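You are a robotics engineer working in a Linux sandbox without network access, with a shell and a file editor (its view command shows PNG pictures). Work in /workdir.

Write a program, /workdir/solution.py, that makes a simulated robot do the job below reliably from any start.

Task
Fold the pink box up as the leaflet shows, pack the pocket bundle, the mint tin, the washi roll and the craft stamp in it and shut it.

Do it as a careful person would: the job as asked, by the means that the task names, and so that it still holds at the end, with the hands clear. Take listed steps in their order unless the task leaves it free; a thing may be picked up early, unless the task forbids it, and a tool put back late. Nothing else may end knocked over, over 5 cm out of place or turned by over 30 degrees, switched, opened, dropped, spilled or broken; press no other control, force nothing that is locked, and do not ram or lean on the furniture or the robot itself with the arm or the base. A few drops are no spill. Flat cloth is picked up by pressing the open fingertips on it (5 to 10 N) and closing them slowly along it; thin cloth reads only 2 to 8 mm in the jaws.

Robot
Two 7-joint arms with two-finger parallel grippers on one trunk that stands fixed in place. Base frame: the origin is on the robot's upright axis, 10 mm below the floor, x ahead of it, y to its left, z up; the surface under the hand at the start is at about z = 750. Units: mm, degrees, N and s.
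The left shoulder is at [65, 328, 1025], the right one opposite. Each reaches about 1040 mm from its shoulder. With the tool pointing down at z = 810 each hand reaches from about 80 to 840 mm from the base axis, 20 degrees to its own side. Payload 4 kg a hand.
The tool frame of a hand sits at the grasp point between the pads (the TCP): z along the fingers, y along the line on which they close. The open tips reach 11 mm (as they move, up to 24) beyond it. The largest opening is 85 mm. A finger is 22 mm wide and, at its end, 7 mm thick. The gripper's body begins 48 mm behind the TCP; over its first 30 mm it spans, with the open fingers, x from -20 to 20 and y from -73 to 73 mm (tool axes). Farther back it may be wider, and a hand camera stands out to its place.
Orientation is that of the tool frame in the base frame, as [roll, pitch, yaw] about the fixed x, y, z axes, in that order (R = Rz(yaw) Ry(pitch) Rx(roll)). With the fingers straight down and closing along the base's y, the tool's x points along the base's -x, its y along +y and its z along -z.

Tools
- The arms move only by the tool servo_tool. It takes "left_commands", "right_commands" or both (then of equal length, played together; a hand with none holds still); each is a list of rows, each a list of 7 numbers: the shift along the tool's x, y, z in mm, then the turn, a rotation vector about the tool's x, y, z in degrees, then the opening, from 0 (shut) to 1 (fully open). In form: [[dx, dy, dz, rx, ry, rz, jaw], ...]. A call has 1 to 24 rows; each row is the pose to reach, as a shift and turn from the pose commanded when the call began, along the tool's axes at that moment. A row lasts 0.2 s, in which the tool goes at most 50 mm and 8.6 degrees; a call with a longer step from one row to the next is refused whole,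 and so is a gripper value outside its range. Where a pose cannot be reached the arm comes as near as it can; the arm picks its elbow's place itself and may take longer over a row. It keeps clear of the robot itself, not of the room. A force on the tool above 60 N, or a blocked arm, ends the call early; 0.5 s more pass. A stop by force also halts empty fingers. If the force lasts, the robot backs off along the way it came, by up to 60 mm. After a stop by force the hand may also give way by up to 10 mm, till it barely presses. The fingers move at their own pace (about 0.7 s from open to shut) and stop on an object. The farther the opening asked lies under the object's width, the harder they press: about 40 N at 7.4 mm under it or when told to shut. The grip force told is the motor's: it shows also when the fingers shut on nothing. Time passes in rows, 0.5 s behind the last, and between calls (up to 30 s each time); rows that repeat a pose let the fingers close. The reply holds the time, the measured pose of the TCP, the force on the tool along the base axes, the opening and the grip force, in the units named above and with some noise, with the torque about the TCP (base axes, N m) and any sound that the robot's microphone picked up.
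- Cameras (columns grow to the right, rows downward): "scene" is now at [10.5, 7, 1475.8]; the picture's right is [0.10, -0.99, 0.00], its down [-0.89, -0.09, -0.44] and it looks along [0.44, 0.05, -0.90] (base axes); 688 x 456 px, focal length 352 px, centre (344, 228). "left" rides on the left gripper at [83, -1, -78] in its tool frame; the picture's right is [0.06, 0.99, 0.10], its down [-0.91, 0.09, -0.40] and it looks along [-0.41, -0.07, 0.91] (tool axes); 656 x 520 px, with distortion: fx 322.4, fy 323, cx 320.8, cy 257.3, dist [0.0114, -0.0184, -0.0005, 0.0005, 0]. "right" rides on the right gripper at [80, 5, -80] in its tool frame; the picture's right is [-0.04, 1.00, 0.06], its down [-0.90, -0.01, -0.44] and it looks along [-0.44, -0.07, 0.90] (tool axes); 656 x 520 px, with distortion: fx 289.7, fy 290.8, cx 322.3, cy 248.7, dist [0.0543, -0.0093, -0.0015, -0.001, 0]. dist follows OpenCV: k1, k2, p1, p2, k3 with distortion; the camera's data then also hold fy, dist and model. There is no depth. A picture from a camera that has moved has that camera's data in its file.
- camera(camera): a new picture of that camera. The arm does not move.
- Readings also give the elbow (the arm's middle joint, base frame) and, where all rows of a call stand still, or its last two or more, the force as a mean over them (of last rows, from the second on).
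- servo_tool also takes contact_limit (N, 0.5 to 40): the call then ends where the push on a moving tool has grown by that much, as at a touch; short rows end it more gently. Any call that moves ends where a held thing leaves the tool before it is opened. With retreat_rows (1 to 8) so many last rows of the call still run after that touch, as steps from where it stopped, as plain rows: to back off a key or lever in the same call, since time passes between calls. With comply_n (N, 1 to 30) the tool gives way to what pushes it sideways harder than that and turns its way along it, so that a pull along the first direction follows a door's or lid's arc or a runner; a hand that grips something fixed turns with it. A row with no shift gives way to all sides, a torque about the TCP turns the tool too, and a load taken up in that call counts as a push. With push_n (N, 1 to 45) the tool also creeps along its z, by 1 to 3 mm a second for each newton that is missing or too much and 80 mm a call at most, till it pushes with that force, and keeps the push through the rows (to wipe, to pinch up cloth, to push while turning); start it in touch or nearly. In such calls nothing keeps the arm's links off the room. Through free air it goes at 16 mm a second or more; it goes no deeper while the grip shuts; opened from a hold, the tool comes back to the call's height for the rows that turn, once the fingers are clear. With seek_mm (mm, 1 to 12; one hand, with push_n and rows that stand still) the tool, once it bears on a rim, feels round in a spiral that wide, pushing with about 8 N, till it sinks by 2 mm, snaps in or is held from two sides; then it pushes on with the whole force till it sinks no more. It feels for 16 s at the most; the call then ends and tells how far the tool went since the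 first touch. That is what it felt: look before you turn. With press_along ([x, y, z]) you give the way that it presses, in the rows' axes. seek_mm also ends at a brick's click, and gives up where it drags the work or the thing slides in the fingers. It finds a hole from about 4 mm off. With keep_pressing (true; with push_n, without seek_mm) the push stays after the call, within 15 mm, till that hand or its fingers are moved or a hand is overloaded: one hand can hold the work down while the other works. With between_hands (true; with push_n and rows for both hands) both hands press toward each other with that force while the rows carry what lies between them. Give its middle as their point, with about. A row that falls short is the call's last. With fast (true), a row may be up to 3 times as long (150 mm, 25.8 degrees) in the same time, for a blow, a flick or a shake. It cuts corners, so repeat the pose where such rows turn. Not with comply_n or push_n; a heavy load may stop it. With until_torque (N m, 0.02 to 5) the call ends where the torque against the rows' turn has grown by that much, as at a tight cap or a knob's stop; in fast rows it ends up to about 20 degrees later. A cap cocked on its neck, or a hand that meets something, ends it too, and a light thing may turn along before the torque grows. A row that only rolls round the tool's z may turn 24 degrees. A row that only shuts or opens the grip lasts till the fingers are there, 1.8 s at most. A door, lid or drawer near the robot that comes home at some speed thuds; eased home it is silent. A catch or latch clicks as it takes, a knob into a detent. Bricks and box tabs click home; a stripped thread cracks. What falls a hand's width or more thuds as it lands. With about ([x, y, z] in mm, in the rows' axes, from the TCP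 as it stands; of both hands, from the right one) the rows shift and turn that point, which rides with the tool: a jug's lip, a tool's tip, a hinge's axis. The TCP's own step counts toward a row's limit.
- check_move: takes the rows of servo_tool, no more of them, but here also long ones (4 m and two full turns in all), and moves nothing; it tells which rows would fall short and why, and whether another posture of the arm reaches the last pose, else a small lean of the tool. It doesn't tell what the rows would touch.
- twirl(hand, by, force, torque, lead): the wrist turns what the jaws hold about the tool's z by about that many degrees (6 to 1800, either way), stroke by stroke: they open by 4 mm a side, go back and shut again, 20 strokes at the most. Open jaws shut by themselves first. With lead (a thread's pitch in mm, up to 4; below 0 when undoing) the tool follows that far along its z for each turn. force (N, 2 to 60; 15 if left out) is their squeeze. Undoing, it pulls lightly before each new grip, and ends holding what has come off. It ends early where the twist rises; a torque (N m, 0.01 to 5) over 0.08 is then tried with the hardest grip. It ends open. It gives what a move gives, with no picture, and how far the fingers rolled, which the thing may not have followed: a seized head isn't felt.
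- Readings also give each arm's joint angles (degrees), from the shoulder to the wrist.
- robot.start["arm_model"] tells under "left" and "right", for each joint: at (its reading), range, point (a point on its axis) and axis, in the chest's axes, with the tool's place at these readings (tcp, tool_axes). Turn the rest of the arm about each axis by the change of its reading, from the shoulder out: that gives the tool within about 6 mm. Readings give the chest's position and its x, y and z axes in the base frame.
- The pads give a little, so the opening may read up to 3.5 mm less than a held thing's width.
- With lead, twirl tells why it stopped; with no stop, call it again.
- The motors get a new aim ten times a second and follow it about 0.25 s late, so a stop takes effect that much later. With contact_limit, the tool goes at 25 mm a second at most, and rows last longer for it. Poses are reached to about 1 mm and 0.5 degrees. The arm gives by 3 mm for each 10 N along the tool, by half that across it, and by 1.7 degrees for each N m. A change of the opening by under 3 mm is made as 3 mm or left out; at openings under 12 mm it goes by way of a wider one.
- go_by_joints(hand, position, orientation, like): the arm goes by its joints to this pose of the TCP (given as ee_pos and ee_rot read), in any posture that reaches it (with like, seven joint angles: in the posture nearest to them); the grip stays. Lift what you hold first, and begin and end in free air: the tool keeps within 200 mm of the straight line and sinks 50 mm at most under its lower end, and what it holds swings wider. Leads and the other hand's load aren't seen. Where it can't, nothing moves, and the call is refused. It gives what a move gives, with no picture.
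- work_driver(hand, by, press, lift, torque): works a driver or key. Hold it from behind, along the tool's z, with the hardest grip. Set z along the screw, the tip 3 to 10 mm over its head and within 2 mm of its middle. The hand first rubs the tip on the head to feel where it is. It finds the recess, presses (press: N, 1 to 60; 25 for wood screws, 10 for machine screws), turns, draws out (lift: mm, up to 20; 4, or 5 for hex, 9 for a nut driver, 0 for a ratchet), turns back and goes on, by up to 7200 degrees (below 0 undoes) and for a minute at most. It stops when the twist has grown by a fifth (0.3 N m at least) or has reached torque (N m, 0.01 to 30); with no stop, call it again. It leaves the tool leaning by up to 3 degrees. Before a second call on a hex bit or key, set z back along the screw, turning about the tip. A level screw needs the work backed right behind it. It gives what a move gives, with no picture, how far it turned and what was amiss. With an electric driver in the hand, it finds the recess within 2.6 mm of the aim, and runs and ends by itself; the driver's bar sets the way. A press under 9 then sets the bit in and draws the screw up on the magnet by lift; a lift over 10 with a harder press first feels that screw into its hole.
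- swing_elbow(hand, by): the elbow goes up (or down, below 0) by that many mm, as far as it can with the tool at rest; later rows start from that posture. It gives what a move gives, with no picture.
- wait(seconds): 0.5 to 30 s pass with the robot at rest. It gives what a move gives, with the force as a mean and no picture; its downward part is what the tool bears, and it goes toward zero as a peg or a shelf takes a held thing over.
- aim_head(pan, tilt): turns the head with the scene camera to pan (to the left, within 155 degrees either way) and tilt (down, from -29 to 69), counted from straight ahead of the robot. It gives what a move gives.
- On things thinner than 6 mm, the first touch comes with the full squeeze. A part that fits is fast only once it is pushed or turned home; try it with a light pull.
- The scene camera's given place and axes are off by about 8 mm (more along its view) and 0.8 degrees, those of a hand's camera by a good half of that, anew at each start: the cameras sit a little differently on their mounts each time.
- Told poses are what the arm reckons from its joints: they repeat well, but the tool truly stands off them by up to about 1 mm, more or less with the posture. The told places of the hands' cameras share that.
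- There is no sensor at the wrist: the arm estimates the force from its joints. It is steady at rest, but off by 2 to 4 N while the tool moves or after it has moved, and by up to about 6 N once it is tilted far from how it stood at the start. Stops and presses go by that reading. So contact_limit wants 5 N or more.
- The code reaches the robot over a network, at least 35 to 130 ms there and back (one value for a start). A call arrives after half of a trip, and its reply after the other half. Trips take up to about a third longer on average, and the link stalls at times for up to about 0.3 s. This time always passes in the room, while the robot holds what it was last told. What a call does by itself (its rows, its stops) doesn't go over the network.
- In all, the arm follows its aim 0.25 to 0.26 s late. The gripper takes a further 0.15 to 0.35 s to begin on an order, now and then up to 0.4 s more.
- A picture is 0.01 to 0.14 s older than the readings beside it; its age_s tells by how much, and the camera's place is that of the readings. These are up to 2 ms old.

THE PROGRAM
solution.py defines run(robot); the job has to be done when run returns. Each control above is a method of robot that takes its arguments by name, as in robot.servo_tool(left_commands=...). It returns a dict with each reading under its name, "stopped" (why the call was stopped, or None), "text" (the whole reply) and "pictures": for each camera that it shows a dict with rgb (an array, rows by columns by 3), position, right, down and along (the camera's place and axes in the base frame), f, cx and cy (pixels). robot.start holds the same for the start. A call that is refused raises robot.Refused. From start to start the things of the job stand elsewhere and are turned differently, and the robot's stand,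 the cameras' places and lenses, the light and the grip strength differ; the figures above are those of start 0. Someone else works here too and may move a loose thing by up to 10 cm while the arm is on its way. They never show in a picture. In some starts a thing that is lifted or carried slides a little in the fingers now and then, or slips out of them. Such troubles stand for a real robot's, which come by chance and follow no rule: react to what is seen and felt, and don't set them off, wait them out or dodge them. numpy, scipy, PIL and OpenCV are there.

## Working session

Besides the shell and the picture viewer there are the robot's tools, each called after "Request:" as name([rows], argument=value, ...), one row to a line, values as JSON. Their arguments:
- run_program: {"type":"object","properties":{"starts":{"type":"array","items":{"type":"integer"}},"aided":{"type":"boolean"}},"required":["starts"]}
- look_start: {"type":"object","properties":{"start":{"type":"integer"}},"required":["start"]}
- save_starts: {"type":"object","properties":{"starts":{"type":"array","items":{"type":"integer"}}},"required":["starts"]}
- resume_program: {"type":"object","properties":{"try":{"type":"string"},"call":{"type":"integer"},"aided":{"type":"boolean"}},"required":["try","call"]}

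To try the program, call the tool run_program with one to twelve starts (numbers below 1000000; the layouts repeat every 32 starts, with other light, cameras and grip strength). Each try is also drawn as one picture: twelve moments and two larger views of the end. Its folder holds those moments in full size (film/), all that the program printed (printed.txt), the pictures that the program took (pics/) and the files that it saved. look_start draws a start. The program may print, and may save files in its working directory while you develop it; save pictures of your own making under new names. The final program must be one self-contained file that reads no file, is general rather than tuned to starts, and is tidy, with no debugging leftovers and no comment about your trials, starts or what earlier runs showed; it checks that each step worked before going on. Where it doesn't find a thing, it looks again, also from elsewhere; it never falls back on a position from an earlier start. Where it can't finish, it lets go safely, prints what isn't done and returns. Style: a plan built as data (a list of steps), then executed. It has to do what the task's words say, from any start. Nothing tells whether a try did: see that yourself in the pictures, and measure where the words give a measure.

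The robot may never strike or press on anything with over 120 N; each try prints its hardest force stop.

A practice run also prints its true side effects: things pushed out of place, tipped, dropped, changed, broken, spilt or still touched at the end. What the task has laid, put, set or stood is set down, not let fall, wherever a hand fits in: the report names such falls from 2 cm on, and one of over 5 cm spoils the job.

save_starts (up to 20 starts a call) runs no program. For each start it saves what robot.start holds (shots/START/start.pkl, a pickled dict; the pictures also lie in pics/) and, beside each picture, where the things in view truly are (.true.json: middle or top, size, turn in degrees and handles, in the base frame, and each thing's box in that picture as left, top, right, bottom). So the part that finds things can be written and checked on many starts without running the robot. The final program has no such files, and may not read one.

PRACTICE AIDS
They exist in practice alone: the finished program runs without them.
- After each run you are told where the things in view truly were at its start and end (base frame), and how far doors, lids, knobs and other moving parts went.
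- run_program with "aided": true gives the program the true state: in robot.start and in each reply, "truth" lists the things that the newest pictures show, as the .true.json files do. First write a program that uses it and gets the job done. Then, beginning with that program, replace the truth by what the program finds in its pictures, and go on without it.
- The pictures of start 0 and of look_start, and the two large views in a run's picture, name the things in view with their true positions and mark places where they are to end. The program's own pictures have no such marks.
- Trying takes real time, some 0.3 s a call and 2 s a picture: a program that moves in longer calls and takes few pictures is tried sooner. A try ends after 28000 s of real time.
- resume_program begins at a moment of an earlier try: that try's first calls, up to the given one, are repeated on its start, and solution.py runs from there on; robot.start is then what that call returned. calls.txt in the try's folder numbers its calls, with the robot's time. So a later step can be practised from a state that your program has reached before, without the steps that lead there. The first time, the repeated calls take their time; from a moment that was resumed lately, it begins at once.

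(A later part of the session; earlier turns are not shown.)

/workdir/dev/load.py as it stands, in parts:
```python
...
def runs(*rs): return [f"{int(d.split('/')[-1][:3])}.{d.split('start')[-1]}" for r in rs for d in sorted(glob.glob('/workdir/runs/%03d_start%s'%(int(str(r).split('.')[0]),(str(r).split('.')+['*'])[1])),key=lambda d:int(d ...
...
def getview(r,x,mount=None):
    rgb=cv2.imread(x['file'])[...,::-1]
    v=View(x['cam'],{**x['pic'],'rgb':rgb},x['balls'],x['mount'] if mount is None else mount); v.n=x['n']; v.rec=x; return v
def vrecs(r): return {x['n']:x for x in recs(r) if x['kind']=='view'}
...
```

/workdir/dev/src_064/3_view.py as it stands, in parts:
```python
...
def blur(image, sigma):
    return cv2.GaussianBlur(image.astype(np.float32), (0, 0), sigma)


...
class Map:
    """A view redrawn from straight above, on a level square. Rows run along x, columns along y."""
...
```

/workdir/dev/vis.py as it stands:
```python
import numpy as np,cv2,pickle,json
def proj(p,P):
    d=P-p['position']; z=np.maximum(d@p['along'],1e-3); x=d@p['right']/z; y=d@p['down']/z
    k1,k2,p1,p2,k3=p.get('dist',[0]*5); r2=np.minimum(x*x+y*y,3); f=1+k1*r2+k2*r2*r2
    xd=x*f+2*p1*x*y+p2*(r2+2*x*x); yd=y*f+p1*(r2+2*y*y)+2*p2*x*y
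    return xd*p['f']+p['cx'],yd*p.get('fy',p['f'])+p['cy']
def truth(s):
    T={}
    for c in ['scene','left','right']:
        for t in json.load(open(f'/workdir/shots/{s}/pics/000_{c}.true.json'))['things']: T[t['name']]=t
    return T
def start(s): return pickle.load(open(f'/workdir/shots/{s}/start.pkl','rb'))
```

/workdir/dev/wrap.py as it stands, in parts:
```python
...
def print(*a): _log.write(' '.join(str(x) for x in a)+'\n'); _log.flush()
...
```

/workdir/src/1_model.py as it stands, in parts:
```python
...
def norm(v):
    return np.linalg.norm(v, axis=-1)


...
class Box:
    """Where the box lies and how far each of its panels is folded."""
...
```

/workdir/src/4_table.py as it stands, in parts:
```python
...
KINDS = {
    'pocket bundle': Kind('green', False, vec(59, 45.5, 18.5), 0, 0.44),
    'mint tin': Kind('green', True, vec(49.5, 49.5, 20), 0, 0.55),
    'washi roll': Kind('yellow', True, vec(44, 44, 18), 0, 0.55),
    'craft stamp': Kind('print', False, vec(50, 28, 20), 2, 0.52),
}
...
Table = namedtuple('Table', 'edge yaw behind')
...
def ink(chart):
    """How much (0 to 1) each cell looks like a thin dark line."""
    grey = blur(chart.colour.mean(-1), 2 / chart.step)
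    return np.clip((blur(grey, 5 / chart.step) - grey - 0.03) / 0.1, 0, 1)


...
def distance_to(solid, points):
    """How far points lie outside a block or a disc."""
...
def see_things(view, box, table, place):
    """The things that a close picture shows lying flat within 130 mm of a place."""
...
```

View /workdir/v/a.png

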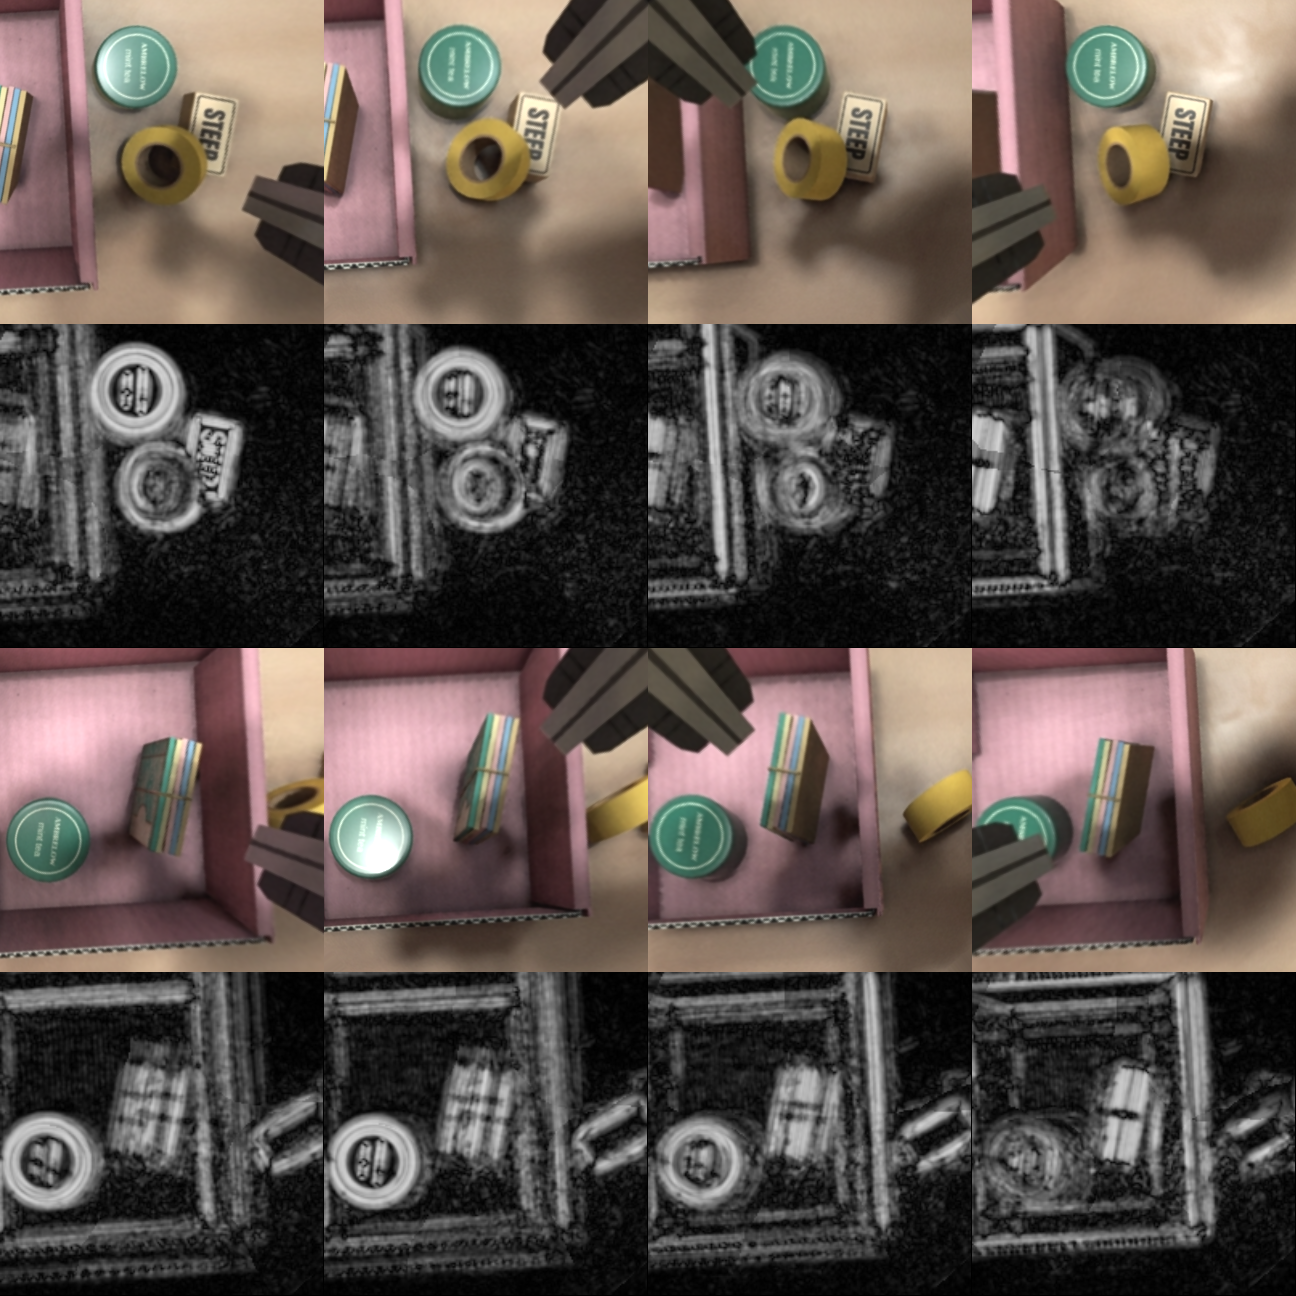

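```bash
cd /workdir && cat > dev/flat.py <<'EOF'
exec(open('/workdir/dev/load.py').read())
# flat.py RUN... : see_things on all recorded close views -> /tmp/flat.pkl
out=[]
for r in runs(*sys.argv[2:]):
    last=None
    for n,x in vrecs(r).items():
        if 'place' not in x or (last is not None and norm(x['place']-last)<3): continue
        last=x['place']; v=getview(r,x); b=Box(**x['box']); f=see_things(v,b,Table(*x['table']),x['place']); T=x['T']
        for k in KINDS:
            t=f.get(k); tr=T.get(k); d=norm((x['place']-tr['centre'])[:2]) if tr else 999
            if t:
                c=Map(v,t.centre+9.5*Z,45,1); dd=distance_to(t._replace(size=t.size*(1,1,9)),c.points); m=dd<-5; g=c.colour.mean(-1)
                ring=(dd<-3)&(dd>-8)
                out.append(dict(r=r,n=n,k=k,s=t.support,d=d,e=norm((t.centre-tr['centre'])[:2]) if tr else 999,tilt=tr and tr['tilt'],ink=ink(c)[m].mean(),sd=(g-blur(g,3))[m].std(),gb=np.median((c.colour@(0,1,-1))[ring]),gr=np.median((c.colour@(-1,1,0))[m])))
            elif d<45: out.append(dict(r=r,n=n,k=k,s=0,d=d,e=-1,tilt=tr['tilt']))
pickle.dump(out,open(sys.argv[1],'wb'))
EOF
cat > dev/flatsum.py <<'EOF'
import pickle,sys,numpy as np
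O=sum((pickle.load(open(f,'rb')) for f in sys.argv[1:]),[])
for k in ('pocket bundle','mint tin','washi roll','craft stamp'):
    G=[o for o in O if o['k']==k and 0<=o['e']<6 and not o['tilt']]
    print(k,len(G),*[f"{q} {np.percentile([o[q] for o in G],[0,2,50,100]).round(2).tolist()}" for q in('s','ink','sd','gb','gr')])
    for o in O:
        if o['k']==k and (o['e']>=6 or (o['e']<0 and not o['tilt']) or (o['e']>=0 and k=='craft stamp' and o['tilt'])): print('   ',o['r'],o['n'],*[f'{q}={o[q]:.2f}' if abs(o[q])<2 else f'{q}={o[q]:.0f}' for q in ('s','d','e','tilt','ink','sd','gb','gr') if o.get(q) is not None])
EOF
time (OMP_NUM_THREADS=1 python3 dev/flat.py /tmp/f1.pkl 60 61 62 & OMP_NUM_THREADS=1 python3 dev/flat.py /tmp/f2.pkl 64 65; wait); python3 dev/flatsum.py /tmp/f1.pkl /tmp/f2.pkl
```

```text
pocket bundle 139 s [0.45, 0.46, 0.67, 0.74] ink [0.02, 0.03, 0.05, 0.13] sd [0.06, 0.06, 0.08, 0.09] gb [0.07, 0.08, 0.16, 0.3] gr [0.13, 0.13, 0.19, 0.32]
    61.10 381 s=0.48 d=151 e=20 tilt=0.00 ink=0.21 sd=0.13 gb=0.18 gr=0.06
    61.10 411 s=0.45 d=87 e=10 tilt=0.00 ink=0.06 sd=0.07 gb=0.18 gr=0.11
    61.23 406 s=0.53 d=88 e=13 tilt=0.00 ink=0.05 sd=0.08 gb=0.17 gr=0.06
    61.30 403 s=0.48 d=88 e=11 tilt=0.00 ink=0.05 sd=0.08 gb=0.20 gr=0.26
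    62.5 404 s=0.52 d=146 e=22 tilt=0.00 ink=0.10 sd=0.10 gb=0.01 gr=0.16
    62.23 373 s=0.50 d=68 e=14 tilt=0.00 ink=0.04 sd=0.07 gb=0.18 gr=0.05
    62.23 406 s=0.47 d=92 e=25 tilt=0.00 ink=0.11 sd=0.10 gb=0.01 gr=-0.02
    64.15 389 s=0.49 d=232 e=113 tilt=90 ink=0.34 sd=0.19 gb=0.19 gr=0.53
    64.22 402 s=0.51 d=138 e=21 tilt=0.00 ink=0.14 sd=0.09 gb=-0.14 gr=-0.02
    64.25 458 s=0.49 d=89 e=12 tilt=0.00 ink=0.05 sd=0.08 gb=0.18 gr=0.17
mint tin 213 s [0.58, 0.65, 0.79, 0.83] ink [0.0, 0.0, 0.15, 0.43] sd [0.05, 0.07, 0.13, 0.21] gb [-0.03, -0.0, 0.1, 0.29] gr [-0.0, 0.03, 0.23, 0.73]
    61.23 391 s=0.66 d=139 e=8 tilt=0.00 ink=0.20 sd=0.19 gb=0.21 gr=0.48
    62.23 391 s=0.67 d=139 e=7 tilt=0.00 ink=0.25 sd=0.19 gb=0.20 gr=0.47
    64.20 521 s=0.00 d=39 e=-1.00 tilt=0.00
    64.29 331 s=0.56 d=191 e=10 tilt=0.00 ink=0.27 sd=0.14 gb=0.17 gr=0.46
washi roll 147 s [0.64, 0.66, 0.81, 0.85] ink [0.21, 0.23, 0.32, 0.5] sd [0.16, 0.18, 0.24, 0.31] gb [0.56, 0.59, 0.82, 1.03] gr [-0.38, -0.34, -0.21, -0.07]
    60.7 379 s=0.60 d=172 e=11 tilt=0.00 ink=0.43 sd=0.21 gb=1.01 gr=-0.19
    60.7 393 s=0.57 d=150 e=14 tilt=0.00 ink=0.40 sd=0.22 gb=1.00 gr=-0.18
    60.10 360 s=0.61 d=162 e=13 tilt=0.00 ink=0.38 sd=0.22 gb=0.89 gr=-0.14
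    60.10 378 s=0.64 d=142 e=12 tilt=0.00 ink=0.34 sd=0.21 gb=0.87 gr=-0.13
    60.27 354 s=0.59 d=160 e=12 tilt=0.00 ink=0.44 sd=0.20 gb=0.67 gr=-0.26
    60.27 372 s=0.60 d=155 e=12 tilt=0.00 ink=0.42 sd=0.21 gb=0.66 gr=-0.26
    61.10 361 s=0.59 d=164 e=14 tilt=0.00 ink=0.41 sd=0.21 gb=0.90 gr=-0.15
    61.10 379 s=0.64 d=143 e=12 tilt=0.00 ink=0.34 sd=0.21 gb=0.87 gr=-0.13
    61.17 345 s=0.63 d=135 e=10 tilt=0.00 ink=0.31 sd=0.22 gb=0.99 gr=-0.24
    62.27 346 s=0.58 d=160 e=12 tilt=0.00 ink=0.43 sd=0.21 gb=0.66 gr=-0.26
    62.27 364 s=0.59 d=155 e=12 tilt=0.00 ink=0.45 sd=0.21 gb=0.67 gr=-0.26
    64.15 379 s=0.56 d=142 e=12 tilt=0.00 ink=0.30 sd=0.16 gb=0.71 gr=-0.19
    64.15 480 s=0.59 d=126 e=7 tilt=37 ink=0.38 sd=0.25 gb=0.63 gr=-0.19
    64.22 400 s=0.66 d=148 e=12 tilt=0.00 ink=0.36 sd=0.20 gb=0.79 gr=-0.35
    64.25 353 s=0.60 d=143 e=11 tilt=0.00 ink=0.37 sd=0.23 gb=0.67 gr=-0.20
    64.25 369 s=0.60 d=149 e=13 tilt=0.00 ink=0.35 sd=0.20 gb=0.67 gr=-0.20
    64.26 341 s=0.61 d=99 e=10 tilt=0.00 ink=0.29 sd=0.21 gb=0.67 gr=-0.11
    64.26 352 s=0.60 d=98 e=10 tilt=0.00 ink=0.32 sd=0.20 gb=0.68 gr=-0.11
    65.15 524 s=0.60 d=117 e=9 tilt=90 ink=0.19 sd=0.15 gb=0.71 gr=-0.17
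craft stamp 166 s [0.53, 0.53, 0.69, 0.76] ink [0.08, 0.1, 0.28, 0.47] sd [0.15, 0.16, 0.24, 0.38] gb [0.11, 0.13, 0.2, 0.3] gr [-0.23, -0.22, -0.12, -0.02]
    62.8 358 s=0.52 d=115 e=153 tilt=0.00 ink=0.08 sd=0.02 gb=0.02 gr=-0.46
    64.15 379 s=0.52 d=18 e=121 tilt=0.00 ink=0.47 sd=0.03 gb=0.27 gr=-0.40
    64.15 468 s=0.00 d=1.50 e=-1.00 tilt=0.00
    64.15 472 s=0.00 d=24 e=-1.00 tilt=0.00
    64.15 478 s=0.00 d=1.25 e=-1.00 tilt=0.00
    64.15 486 s=0.00 d=3 e=-1.00 tilt=0.00
    64.26 455 s=0.57 d=3 e=1.96 tilt=90 ink=0.07 sd=0.09 gb=0.24 gr=-0.17
    64.26 459 s=0.57 d=1.96 e=1.96 tilt=90 ink=0.06 sd=0.08 gb=0.24 gr=-0.17
    64.28 363 s=0.57 d=182 e=270 tilt=0.00 ink=0.66 sd=0.08 gb=0.03 gr=-0.48
    64.29 416 s=0.52 d=331 e=279 tilt=0.00 ink=0.00 sd=0.06 gb=0.28 gr=-0.09
    64.29 444 s=0.53 d=71 e=107 tilt=111 ink=0.00 sd=0.03 gb=0.28 gr=-0.11
    64.29 446 s=0.52 d=107 e=107 tilt=111 ink=0.00 sd=0.04 gb=0.29 gr=-0.12
    64.29 450 s=0.52 d=71 e=107 tilt=111 ink=0.00 sd=0.03 gb=0.28 gr=-0.11
    64.29 462 s=0.54 d=71 e=107 tilt=111 ink=0.00 sd=0.03 gb=0.28 gr=-0.11
    65.15 524 s=0.54 d=112 e=135 tilt=0.00 ink=0.00 sd=0.02 gb=0.34 gr=-0.13
    65.15 545 s=0.54 d=145 e=144 tilt=0.00 ink=0.00 sd=0.04 gb=0.33 gr=-0.15
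real	9m21.433s
user	17m58.439s
sys	0m3.496s
```

```bash
cd /workdir && wc -l src/*.py && cat src/4_table.py
```

```text
  142 src/1_model.py
  168 src/2_arms.py
  279 src/3_view.py
  246 src/4_table.py
  239 src/5_job.py
  331 src/6_fold.py
  197 src/7_pack.py
   43 src/8_plan.py
 1645 total
# ---------------------------------------------------------------- seeing the table and the things

# The inset is how far the clearest outline (the stamp's printed frame) lies inside the rim.
Kind = namedtuple('Kind', 'cue round size inset least_support')
KINDS = {
    'pocket bundle': Kind('green', False, vec(59, 45.5, 18.5), 0, 0.44),
    'mint tin': Kind('green', True, vec(49.5, 49.5, 20), 0, 0.55),
    'washi roll': Kind('yellow', True, vec(44, 44, 18), 0, 0.55),
    'craft stamp': Kind('print', False, vec(50, 28, 20), 2, 0.52),
}
THING_HEIGHT = 19.0
STENCIL = 44                  # half the side of a square that holds any of them
Solid = namedtuple('Solid', 'centre axes size round support', defaults=(False, 0))
Table = namedtuple('Table', 'edge yaw behind')


def tint(chart, near):
    """Greenness and yellowness of each cell, counted from the table's colour in the near cells."""
    chroma = chart.colour[..., 1:2] - chart.colour[..., ::2]
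    return chroma - np.median(chroma[near & chart.seen], 0)


def ink(chart):
    """How much (0 to 1) each cell looks like a thin dark line."""
    grey = blur(chart.colour.mean(-1), 2 / chart.step)
    return np.clip((blur(grey, 5 / chart.step) - grey - 0.03) / 0.1, 0, 1)


def foreign(chart, box, ahead):
    """The wide areas ahead of the table's edge that are neither table nor box, such as the leaflet."""
    card = chart.covered_by(box)
    differs = (norm(blur(tint(chart, chart.grown(card, 90) & ~card), 3 / chart.step)) > 0.09) | (ink(chart) > 0.1)
    differs &= ahead & chart.seen & ~chart.grown(card, 12)
    _, labels, stats, _ = cv2.connectedComponentsWithStats(np.uint8(chart.grown(differs, 3)))
    wide = differs & (stats[:, 2:4].max(1) * chart.step > 240)[labels]
    return ~chart.grown(~chart.grown(wide, 100), 97)


def survey_table(view, box):
    """A point on the table's front edge, the yaw of that edge, and the outline of what stands behind."""
    chart = Map(view, box.origin, 450, 2.5)
    valid = chart.seen & ~chart.grown(chart.covered_by(box), 12)
    slope = np.clip(norm(np.gradient(chart.colour, axis=0)) / 0.12, 0, 1)
    layers = np.float32(np.dstack([slope * valid, valid]))
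    size, lines = len(slope), []
    for yaw in span(-20, 20, 0.4):
        shear = np.tan(np.radians(yaw))
        summed = cv2.warpAffine(layers, np.float32([[1, 0, 0], [shear, 1, -shear * (size // 2)]]),
                                (size, size)).sum(1)[:size // 2 - 15]
        lines += [(score, row, yaw) for row, score in enumerate(summed[:, 0] / (summed[:, 1] + 20))]
    good = 0.7 * max(lines)[0]
    nearest = max(row for score, row, _ in lines if score > good)
    _, row, yaw = max(line for line in lines if line[1] > nearest - 6)
    behind = foreign(chart, box, chart.points[..., 0] > box.origin[0])
    return Table(chart.points[row, size // 2], yaw, chart.points[behind])


def on_table(table, points):
    return (points - table.edge) @ turn(table.yaw * Z)[:, 0] > 12


def cue_maps(chart, near):
    """How strongly each cell looks like the middle of a green, a yellow or a printed thing."""
    green, yellow = np.moveaxis(tint(chart, near), -1, 0)
    green = np.clip((green - 0.15) / 0.2, 0, 1)
    yellow = np.clip((yellow - 0.1) / 0.4, 0, 1) * (1 - green)
    return {'green': green, 'yellow': yellow, 'print': ink(chart)}


def spot_things(view, box, table, names):
    """Rough places of these things on the table, as pairs of cue and point, the likeliest first."""
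    chart = Map(view, box.origin + vec(0, 200, THING_HEIGHT / 2), 550, 2.5)
    card = chart.covered_by(box)
    ahead = on_table(table, chart.points)
    free = ahead & ~chart.grown(card, 7) & ~chart.grown(foreign(chart, box, ahead) | ~chart.seen, 12)
    cues = cue_maps(chart, chart.grown(card, 90) & ~card)
    spots = []
    for cue in (kind.cue for name, kind in KINDS.items() if name in names):
        blob = blur(cues[cue] * free, 13 / chart.step)
        (xx, xy), (_, yy) = (np.gradient(part) for part in np.gradient(blob))
        roundness = -(xx + yy) - np.hypot(xx - yy, 2 * xy)
        cell = np.unravel_index(np.argmax(roundness * free), blob.shape)
        if blob[cell] > 0.08:
            spots.append((cue, chart.points[cell]))
            free &= norm(chart.points - chart.points[cell]) > 42
    return spots


def distance_to(solid, points):
    """How far points lie outside a block or a disc."""
    local = abs((points - solid.centre) @ solid.axes)
    if solid.round:
        local[..., :2] = norm(local[..., :2])[..., None] * (1, 0)
    beyond = local - solid.size / 2
    return norm(np.maximum(beyond, 0)) + np.minimum(beyond.max(-1), 0)


def mark_edges(is_round):
    """Points on the edges of a solid of size 1, the piece of edge at each, and the two faces that meet there."""
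    if is_round:
        marks = [((a + b) / 2, np.cross(a, b) * np.pi / 96, (a, b))
                 for b in (Z, -Z) for a in (turn(k * 3.75 * Z) @ X for k in range(96))]
    else:
        marks = [((a + b + k * np.cross(a, b)) / 2, np.cross(a, b) / 24, (a, b))
                 for a, b in combinations((X, Y, Z, -X, -Y, -Z), 2) if a @ b == 0 for k in np.linspace(-0.93, 0.93, 24)]
    return [np.array(column) for column in zip(*marks)]


EDGE_MARKS = {is_round: mark_edges(is_round) for is_round in (False, True)}


def edge_points(solid):
    return solid.centre + (EDGE_MARKS[solid.round][0] * solid.size) @ solid.axes.T


def upper_edges(solid):
    """Points on the edges that show from above, and the doubled direction there, as long as the piece of edge."""
    _, pieces, faces = EDGE_MARKS[solid.round]
    shows = np.clip((faces @ solid.axes[2]).max(1) / 0.3 - 0.4, 0, 1)
    x, y, _ = solid.axes @ (pieces * solid.size).T
    doubled = np.column_stack([y * y - x * x, -2 * x * y]) * (shows / (np.hypot(x, y) + 1e-9))[:, None]
    return edge_points(solid)[shows > 0], doubled[shows > 0]


def sharp_edges(chart):
    """For each cell the doubled direction of the edge there, of length 0 (none, or a soft shadow) to 1."""
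    layers = chart.colour @ np.float32([[1, 1, 1], [4, -4, 0], [0, 3, -3]]).T / 3
    along_x, along_y = np.gradient(blur(layers, 0.6) - blur(layers, 2), axis=(0, 1))
    xx, xy, yy = (blur((a * b).sum(-1), 0.8) for a, b in ((along_x, along_x), (along_x, along_y), (along_y, along_y)))
    energy = xx + yy
    floor = 0.3 * blur(energy, 2.5) + 4 * np.median(energy[chart.seen])
    return np.float32(np.dstack([xx - yy, 2 * xy]) * (chart.seen / (energy + floor))[..., None])


def match_outline(chart, edges, kind, sizes, yaws, likely):
    """The flat-lying thing whose outline lies best on the edges, among the likely cells."""
    inner = (slice(STENCIL, -STENCIL),) * 2
    found = []
    for size, yaw in product(sizes, [0] if kind.round else yaws):
        axes = turn(yaw * Z)
        points, doubled = upper_edges(Solid(STENCIL, axes, size - 2 * kind.inset, kind.round))
        stencil = np.zeros((2 * STENCIL + 1, 2 * STENCIL + 1, 2), np.float32)
        np.add.at(stencil, tuple(np.round(points[:, :2]).astype(int).T), unit(doubled) / len(points))
        scores = cv2.matchTemplate(edges, stencil, cv2.TM_CCORR) * likely[inner]
        _, score, _, (column, row) = cv2.minMaxLoc(scores)
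        found.append(Solid(chart.points[inner][row, column] - THING_HEIGHT / 2 * Z, axes, size, kind.round, score))
    return max(found, key=lambda thing: thing.support)


def see_things(view, box, table, place):
    """The things that a close picture shows lying flat within 130 mm of a place."""
    floor = box.origin[2] + CARD * (abs(box.from_base(place)).max() < 80)
    chart = Map(view, vec(*place[:2], floor + THING_HEIGHT), 130 + STENCIL, 1)
    edges, free = sharp_edges(chart), on_table(table, chart.points)
    cues = cue_maps(chart, free & ~chart.covered_by(box))
    green, printed = (blur(cues[cue] * chart.seen, 14) > 0.09 for cue in ('green', 'print'))
    ring = cv2.circle(np.zeros((35, 35)), (17, 17), 16, 1, 2)
    yellow = cv2.filter2D(chart.colour @ (0, 1, -1), -1, ring / ring.sum()) > 0.38
    things = {}
    # The tin's lid may glare white, so it is known by its shape.
    for name, likely in (('washi roll', yellow), ('mint tin', ~yellow), ('pocket bundle', green),
                         ('craft stamp', printed & ~green)):
        kind = KINDS[name]
        thing = match_outline(chart, edges, kind, np.outer(span(0.92, 1.08, 0.041), kind.size), range(0, 180, 4),
                              free & likely)
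        if thing.support > kind.least_support:
            things[name] = thing
            free &= distance_to(thing, chart.points) > 3
    return things


def still_there(view, kind, thing):
    """Whether a flat-lying thing is where it was seen."""
    chart = Map(view, thing.centre + THING_HEIGHT / 2 * Z, 4 + STENCIL, 1)
    return match_outline(chart, sharp_edges(chart), kind, np.outer((0.98, 1, 1.03), thing.size),
                         yaw_of(thing.axes[:, 0]) + span(-4, 4, 2), chart.seen).support > 0.62 * thing.support


# ---------------------------------------------------------------- seeing a thing that has tumbled

RELIEF = 150                  # half the side of the square that is searched
CELL = 3
CLUTTER = 0.25                # how well an edge has to show before it counts for a pose


def card_slabs(box):
    for panel, (axes, shift) in zip(PANELS.values(), box.frames().values()):
        low, high = vec(*panel.outline.min(0), 0), vec(*panel.outline.max(0), CARD)
        yield Solid(axes @ (low + high) / 2 + shift, axes, high - low)


def stack_edges(views, place, known):
    """Level by level above a place, the edges on which the views agree and that no known solid explains."""
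    levels = []
    for height in range(0, 84, CELL):
        charts = [Map(view, place + height * Z, RELIEF, 1) for view in views]
        edges = sum(map(sharp_edges, charts)) / np.maximum(sum(chart.seen for chart in charts), 3)[..., None]
        for solid in known:
            edges[distance_to(solid, charts[0].points) < 3] = 0
        levels.append(edges)
    return np.float32(levels)


def rough_poses(levels, corner, kind):
    """For all ways that a thing can be turned, the place where the edges bear it out best."""
    coarse = np.stack([1.6 * blur(level, 1.8)[::CELL, ::CELL] for level in levels], 0).transpose(3, 0, 1, 2).copy()
    for tilt in range(0, 91, 15):
        sweep = 180 if tilt == 90 else 360
        for toward, spin in product(span(0, sweep, 15 / max(sin(tilt), 0.01))[1:],
                                    [0] if kind.round else range(0, 180, 12)):
            thing = Solid(0, turn(toward * Z) @ turn(tilt * X) @ turn(spin * Z), kind.size, kind.round)
            low, high = edge_points(thing).min(0), edge_points(thing).max(0)
            room = coarse.shape[1:] - np.ceil((high - low) / CELL).astype(int)[[2, 0, 1]]
            scores = np.zeros(room, np.float32)
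            for point, doubled in zip(*(part[1::4] for part in upper_edges(thing))):
                x, y, z = np.round((point - low) / CELL).astype(int)
                window = coarse[:, z:z + room[0], x:x + room[1], y:y + room[2]]
                scores += float(doubled[0]) * window[0] + float(doubled[1]) * window[1] - float(CLUTTER * norm(doubled))
            z, x, y = np.unravel_index(scores.argmax(), room)
            yield thing._replace(centre=corner + CELL * vec(x, y, z) - low, support=4 * scores.max())


def refine_pose(levels, corner, thing):
    """Shifts, turns and scales a thing while that brings its edges closer to those seen."""
    def changed(change):
        trial = Solid(thing.centre + change[:3], turn(3 * change[3:6]) @ thing.axes,
                      thing.size * (1 + np.clip(change[6] / 50, -0.08, 0.08)), thing.round)
        points, doubled = upper_edges(trial)
        cells = ((points - corner) / (1, 1, CELL)).T[[2, 0, 1]]
        shown = sum(map_coordinates(levels[..., k], cells, order=1) @ doubled[:, k] for k in (0, 1))
        return trial._replace(support=shown - CLUTTER * norm(doubled).sum())

    change = np.zeros(7)
    for step in np.geomspace(2.5, 0.3, 12):
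        for way in step * np.eye(7):
            change = max((change, change + way, change - way), key=lambda trial: changed(trial).support)
    return changed(change)


def see_tumbled(views, box, kind, place, others):
    """The pose, whichever way up, in which a thing's edges agree best with pictures from several sides."""
    place = vec(*place[:2], box.origin[2])
    levels, corner = stack_edges(views, place, [*card_slabs(box), *others]), place - (RELIEF, RELIEF, 0)
    rough = sorted(rough_poses(levels, corner, kind), key=lambda thing: -thing.support)
    return max((refine_pose(levels, corner, thing) for thing in rough[:60]), key=lambda thing: thing.support)
```

```bash
cd /workdir && cat src/7_pack.py && cat src/8_plan.py
```

```text
# ---------------------------------------------------------------- packing

# Where each thing goes, with the yaw and tilt at which the fingers clear the walls and the things before it.
Slot = namedtuple('Slot', 'x y yaw tilt')
SLOTS = {
    'pocket bundle': Slot(31, 18, 0, 11),
    'mint tin': Slot(-35, 17, 38, 11),
    'washi roll': Slot(31, -38, 90, -11),
    'craft stamp': Slot(-39, -38, 90, 11),
}
# The load is the thing's edge points along the hand's axes; it fits if it can go to its slot as it is held.
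Grip = namedtuple('Grip', 'cost way width pitch load fits')
WALLS = Solid(vec(0, -2, 0), np.eye(3), vec(164, 148, 1000))
UNDER_LID = Solid(vec(0, -8, 0), np.eye(3), vec(140, 136, 94))


def grip_axes(yaw, pitch=0, tilt=0):
    """A hand pointing down: yawed, pitched about the jaws' line (camera up) and tilted along that line."""
    return turn(yaw * Z) @ down(0, 0, -tilt) @ turn(pitch * Y)


def in_box_frame(box, solid):
    return solid._replace(centre=box.from_base(solid.centre), axes=box.axes.T @ solid.axes)


def other_things(job, name):
    return [thing for other, thing in job.things.items() if other != name]


def strain(job, tip, axes):
    """How far a pose of the left hand lies out of easy reach or too near the leaflet."""
    stretch = norm(job.arms.stretch('left', tip, axes))
    camera = job.box.to_base(tip + axes @ (83, 0, -100))
    room = norm((job.table.behind - camera)[:, :2]).min(initial=np.inf)
    return max(0, stretch - 705, 285 - stretch) + max(0, 50 - room)


def look_down(job, name, place):
    """Holds the left camera over a place and notes the things that lie flat there."""
    above = job.box.from_base(place) * (1, 1, 0) + 115 * Z
    tip, axes = min(((above - turn(yaw * Z) @ (60 * X), down(yaw)) for yaw in (0, 30, -30, 60, -60, 90, -90)),
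                    key=lambda pose: strain(job, *pose))
    job.arms.hop('left', tip, axes)
    things = see_things(job.view('left'), job.box, job.table, place)
    job.things.update({other: thing for other, thing in things.items() if other in job.unpacked})
    return things.get(name)


def look_around(job, name, place):
    """Circles the left camera over a place and finds a thing there by its shape alone."""
    views = []
    for yaw in (-115, -50, 40, 110):
        job.arms.hop('left', job.box.from_base(place) * (1, 1, 0) + 115 * Z, down(yaw))
        views.append(job.view('left'))
    thing = see_tumbled(views, job.box, KINDS[name], place, other_things(job, name))
    return thing if thing.support > 35 else None


def likely_places(job, name):
    """Where it was last, what the head's camera spots, the box and the table beside it; and whether to look around."""
    if name in job.things:
        yield job.things[name].centre, True
        job.survey()
    spots = [point for _, point in sorted(job.spots, key=lambda spot: spot[0] != KINDS[name].cue)]
    beside = [vec(min(job.table.edge[0] + ahead, 740), y, job.box.origin[2])
              for ahead, y in ((120, 200), (300, 200), (120, 400), (300, 400), (400, 0))]
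    for around, place in product((False, True), spots + [job.box.origin] + beside):
        yield place, around


def seek(job, name):
    for place, around in likely_places(job, name):
        thing = look_down(job, name, place)
        if thing and norm((thing.centre - place)[:2]) > 25:
            thing = look_down(job, name, thing.centre)
        if job.may_have_tumbled if thing else around:
            thing = look_around(job, name, thing.centre if thing else place) or thing
            job.may_have_tumbled = True
        if thing:
            job.things[name] = thing
            return in_box_frame(job.box, thing)
    raise Failed(f"the {name} isn't seen")


def choose_grip(job, name, thing):
    """The grip that leaves the fingers the most room, across the thing's width where that goes."""
    others = [in_box_frame(job.box, other) for other in other_things(job, name)]
    side_of_walls = np.sign(distance_to(WALLS, thing.centre))
    grips = []
    for own in [turn(angle * Z) @ X for angle in range(0, 360, 10 if thing.round else 90)] + [Z, -Z]:
        line, width = thing.axes @ own, norm(own * thing.size)
        yaw, slope = yaw_of(np.cross(line, Z)), np.degrees(np.arcsin(line[2]))
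        if abs(yaw) > 105 or abs(slope) > 38:
            continue
        fits = (abs(thing.axes[2]).max() > cos(12) and norm(thing.axes[2] * thing.size) < 34
                and (thing.round or abs(own[0]) < 0.5))
        for shift, pitch, askew in product((0,) if thing.round else (0, -10, 10), (0, -8, 8, 16, 24), (0, -10, 10)):
            axes = grip_axes(yaw, pitch, slope + askew)
            middle = thing.centre + turn(yaw * Z) @ (shift, 0, -2.5)
            tip = middle + abs(askew) / 4 * Z

            def flanks(height):
                """The outer sides of the fingers at this height above the table."""
                up = max(0, height - tip[2])
                out = width / 2 + np.interp(up, (0, 8, 45), (7, 14, 32))
                return tip + np.array(list(product((-FINGER, 0, FINGER), (-out, out), [-up]))) @ axes.T

            room = min([(side_of_walls * distance_to(WALLS, flanks(RIM))).min() - 4]
                       + [distance_to(other, flanks(other.centre[2] + 7)).min() for other in others])
            cost = (2 * max(0, 10 - room) + 4 * max(0, 3 - room) + 2 * strain(job, tip + 60 * Z, axes) + abs(pitch) / 2
                    + abs(slope) + abs(askew) + abs(shift) / 2 + abs(yaw - SLOTS[name].yaw) / 30 + 30 * (not fits))
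            grips.append(Grip(cost, Way(tip, axes, width + 2 * np.clip(room - 2, 4.5, 10)), width, pitch,
                              (edge_points(thing) - middle) @ grip_axes(yaw, pitch, slope), fits))
    return min(grips, key=lambda grip: grip.cost)


def pick_up(job, name, grip):
    """Tells whether the thing was still there and is now in the jaws."""
    arms, way = job.arms, grip.way
    arms.hop('left', way.tip - 56 * way.axes[:, 2], way.axes, gap=way.gap)
    seen_flat, job.may_have_tumbled = not job.may_have_tumbled, True
    if seen_flat and not still_there(job.view('left'), KINDS[name], job.things[name]):
        return False
    if not arms.go('left', way, stride=5, contact_limit=8):
        arms.go('left', Way(way.tip, gap=grip.width - 7, rows=6))
        if arms.grips('left') and arms.gap('left') < grip.width + 6:
            arms.carrying = way._replace(gap=None)
            return True
        arms.go('left', way._replace(rows=5))
    arms.go('left', way.tip - 56 * way.axes[:, 2], stride=15)
    return False


def carry_to(job, name, grip, spot, axes):
    """Carries the held thing low to the box, high over its wall, and down till it touches."""
    arms, load = job.arms, grip.load @ axes.T
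    tip = spot - (*load.mean(0)[:2], load[:, 2].min())
    hang = -min(load[:, 2].min(), (grip.load @ grip.way.axes[2]).min()) if not grip.fits else 7
    start, low, high = grip.way.tip * (1, 1, 0), grip.way.tip[2] + 31, RIM + 13 + hang
    beside = start * min(1, 135 / abs(start).max())
    try:
        arms.go('left', Way(start + low * Z, stride=12), beside + low * Z, beside + high * Z,
                Way((*tip[:2], high), axes), stride=25)
        job.hover('left', vec(*tip[:2], high), axes, gap=None)
        arms.go('left', Way(tip + 8 * Z, stride=5), Way(tip - Z, stride=1.5), contact_limit=7)
    finally:
        job.things[name] = job.things[name]._replace(centre=job.box.to_base(arms.tip('left')))
    if not arms.grips('left'):
        raise Failed('it slipped out of the fingers')
    short = arms.tip('left')[2] - tip[2]
    if short > 24:
        raise Failed('something is in its way')
    arms.carrying = None
    arms.go('left', Way(arms.tip('left'), gap=arms.gap('left') + 8, rows=5))
    arms.go('left', arms.tip('left') - (22 if grip.fits else 50) * axes[:, 2], stride=6)
    job.may_have_tumbled = short > 7


def set_in_box(job, name, grip):
    slot = SLOTS[name]
    carry_to(job, name, grip, vec(slot.x, slot.y, CARD), grip_axes(slot.yaw, grip.pitch, slot.tilt))


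def lay_flat(job, name, thing, grip):
    """Sets a tumbled thing on a clear spot beside the box, leaning so that it settles on a broad face."""
    taken = job.box.from_base([point for _, point in job.spots] + [job.box.origin]
                              + [other.centre for other in other_things(job, name)])
    spots = [vec(x, y, 0) for x, y in product(range(-100, 130, 20), range(160, 270, 20))
             if on_table(job.table, job.box.to_base((x - 60, y, 0)))]
    axes, face = grip.way.axes, thing.axes[:, 2]
    if abs(face[2]) < cos(55):
        axes = max((turn(lean * unit(np.cross(face, Z))) @ axes for lean in (-36, 36)), key=lambda axes: axes[2, 0])
        axes = turn((90 - yaw_of(-axes[:, 2])) * Z) @ axes
    spot = max(spots, key=lambda spot: min(norm(taken - spot).min(), 100) - strain(job, spot + 60 * Z, axes)
               - norm(spot) / 20)
    carry_to(job, name, grip, spot, axes)


def pack(job, name):
    """Moves a thing till it is seen in the box, out of the way of the lid and of the things still to come."""
    for attempt in range(8):
        thing = seek(job, name)
        in_slot = norm(thing.centre[:2] - SLOTS[name][:2]) < 8 + 2 * attempt and thing.centre[2] < 19
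        if (in_slot or job.unpacked == [name]) and distance_to(UNDER_LID, edge_points(thing)).max() < 0:
            job.unpacked.remove(name)
            job.may_have_tumbled = False
            return
        grip = choose_grip(job, name, thing)
        if not pick_up(job, name, grip):
            continue
        if grip.fits:
            set_in_box(job, name, grip)
        else:
            lay_flat(job, name, thing, grip)
    raise Failed(f"the {name} isn't in its place")

# ---------------------------------------------------------------- the plan

PLAN = [
    ('clear the view', park_arms),
    ('find the flat box', find_blank),
    ('lay it square', slide_blank, 'near'),
    ('check the cameras', calibrate_cameras),
    ('fold the near side up', fold_side, 'near'),
    ('make room behind', slide_blank, 'far'),
    ('fold the far side up', fold_side, 'far'),
    *[(f'fold the {side} {end} ear in', fold_ear, side, end) for end in ('back', 'front') for side in ('far', 'near')],
    ('raise the front wall', raise_front_wall),
    ('roll it over till its tabs catch', roll_wall_over),
    ('draw the lid into reach', slide_tray, 'near'),
    ('fold the near wing up', fold_wing, 'near'),
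    ('make room behind the lid', slide_tray, 'far'),
    ('fold the far wing up', fold_wing, 'far'),
    ('fold the flap up', fold_flap),
    ('raise the back wall', raise_back_wall),
    ('look for the things', Job.survey),
    *[(f'pack the {name}', pack, name) for name in KINDS],
    ('shut the lid', shut_lid),
]
TRIES = 3


def carry_out(job, plan):
    for index, (title, action, *details) in enumerate(plan):
        for _ in range(TRIES):
            try:
                action(job, *details)
                print('done:', title)
                break
            except (Failed, job.robot.Refused) as trouble:
                print(f'{title}: {trouble}')
                job.let_go()
        else:
            print('NOT DONE:', '; '.join(step[0] for step in plan[index:]))
            return


def run(robot):
    carry_out(Job(robot), PLAN)
```

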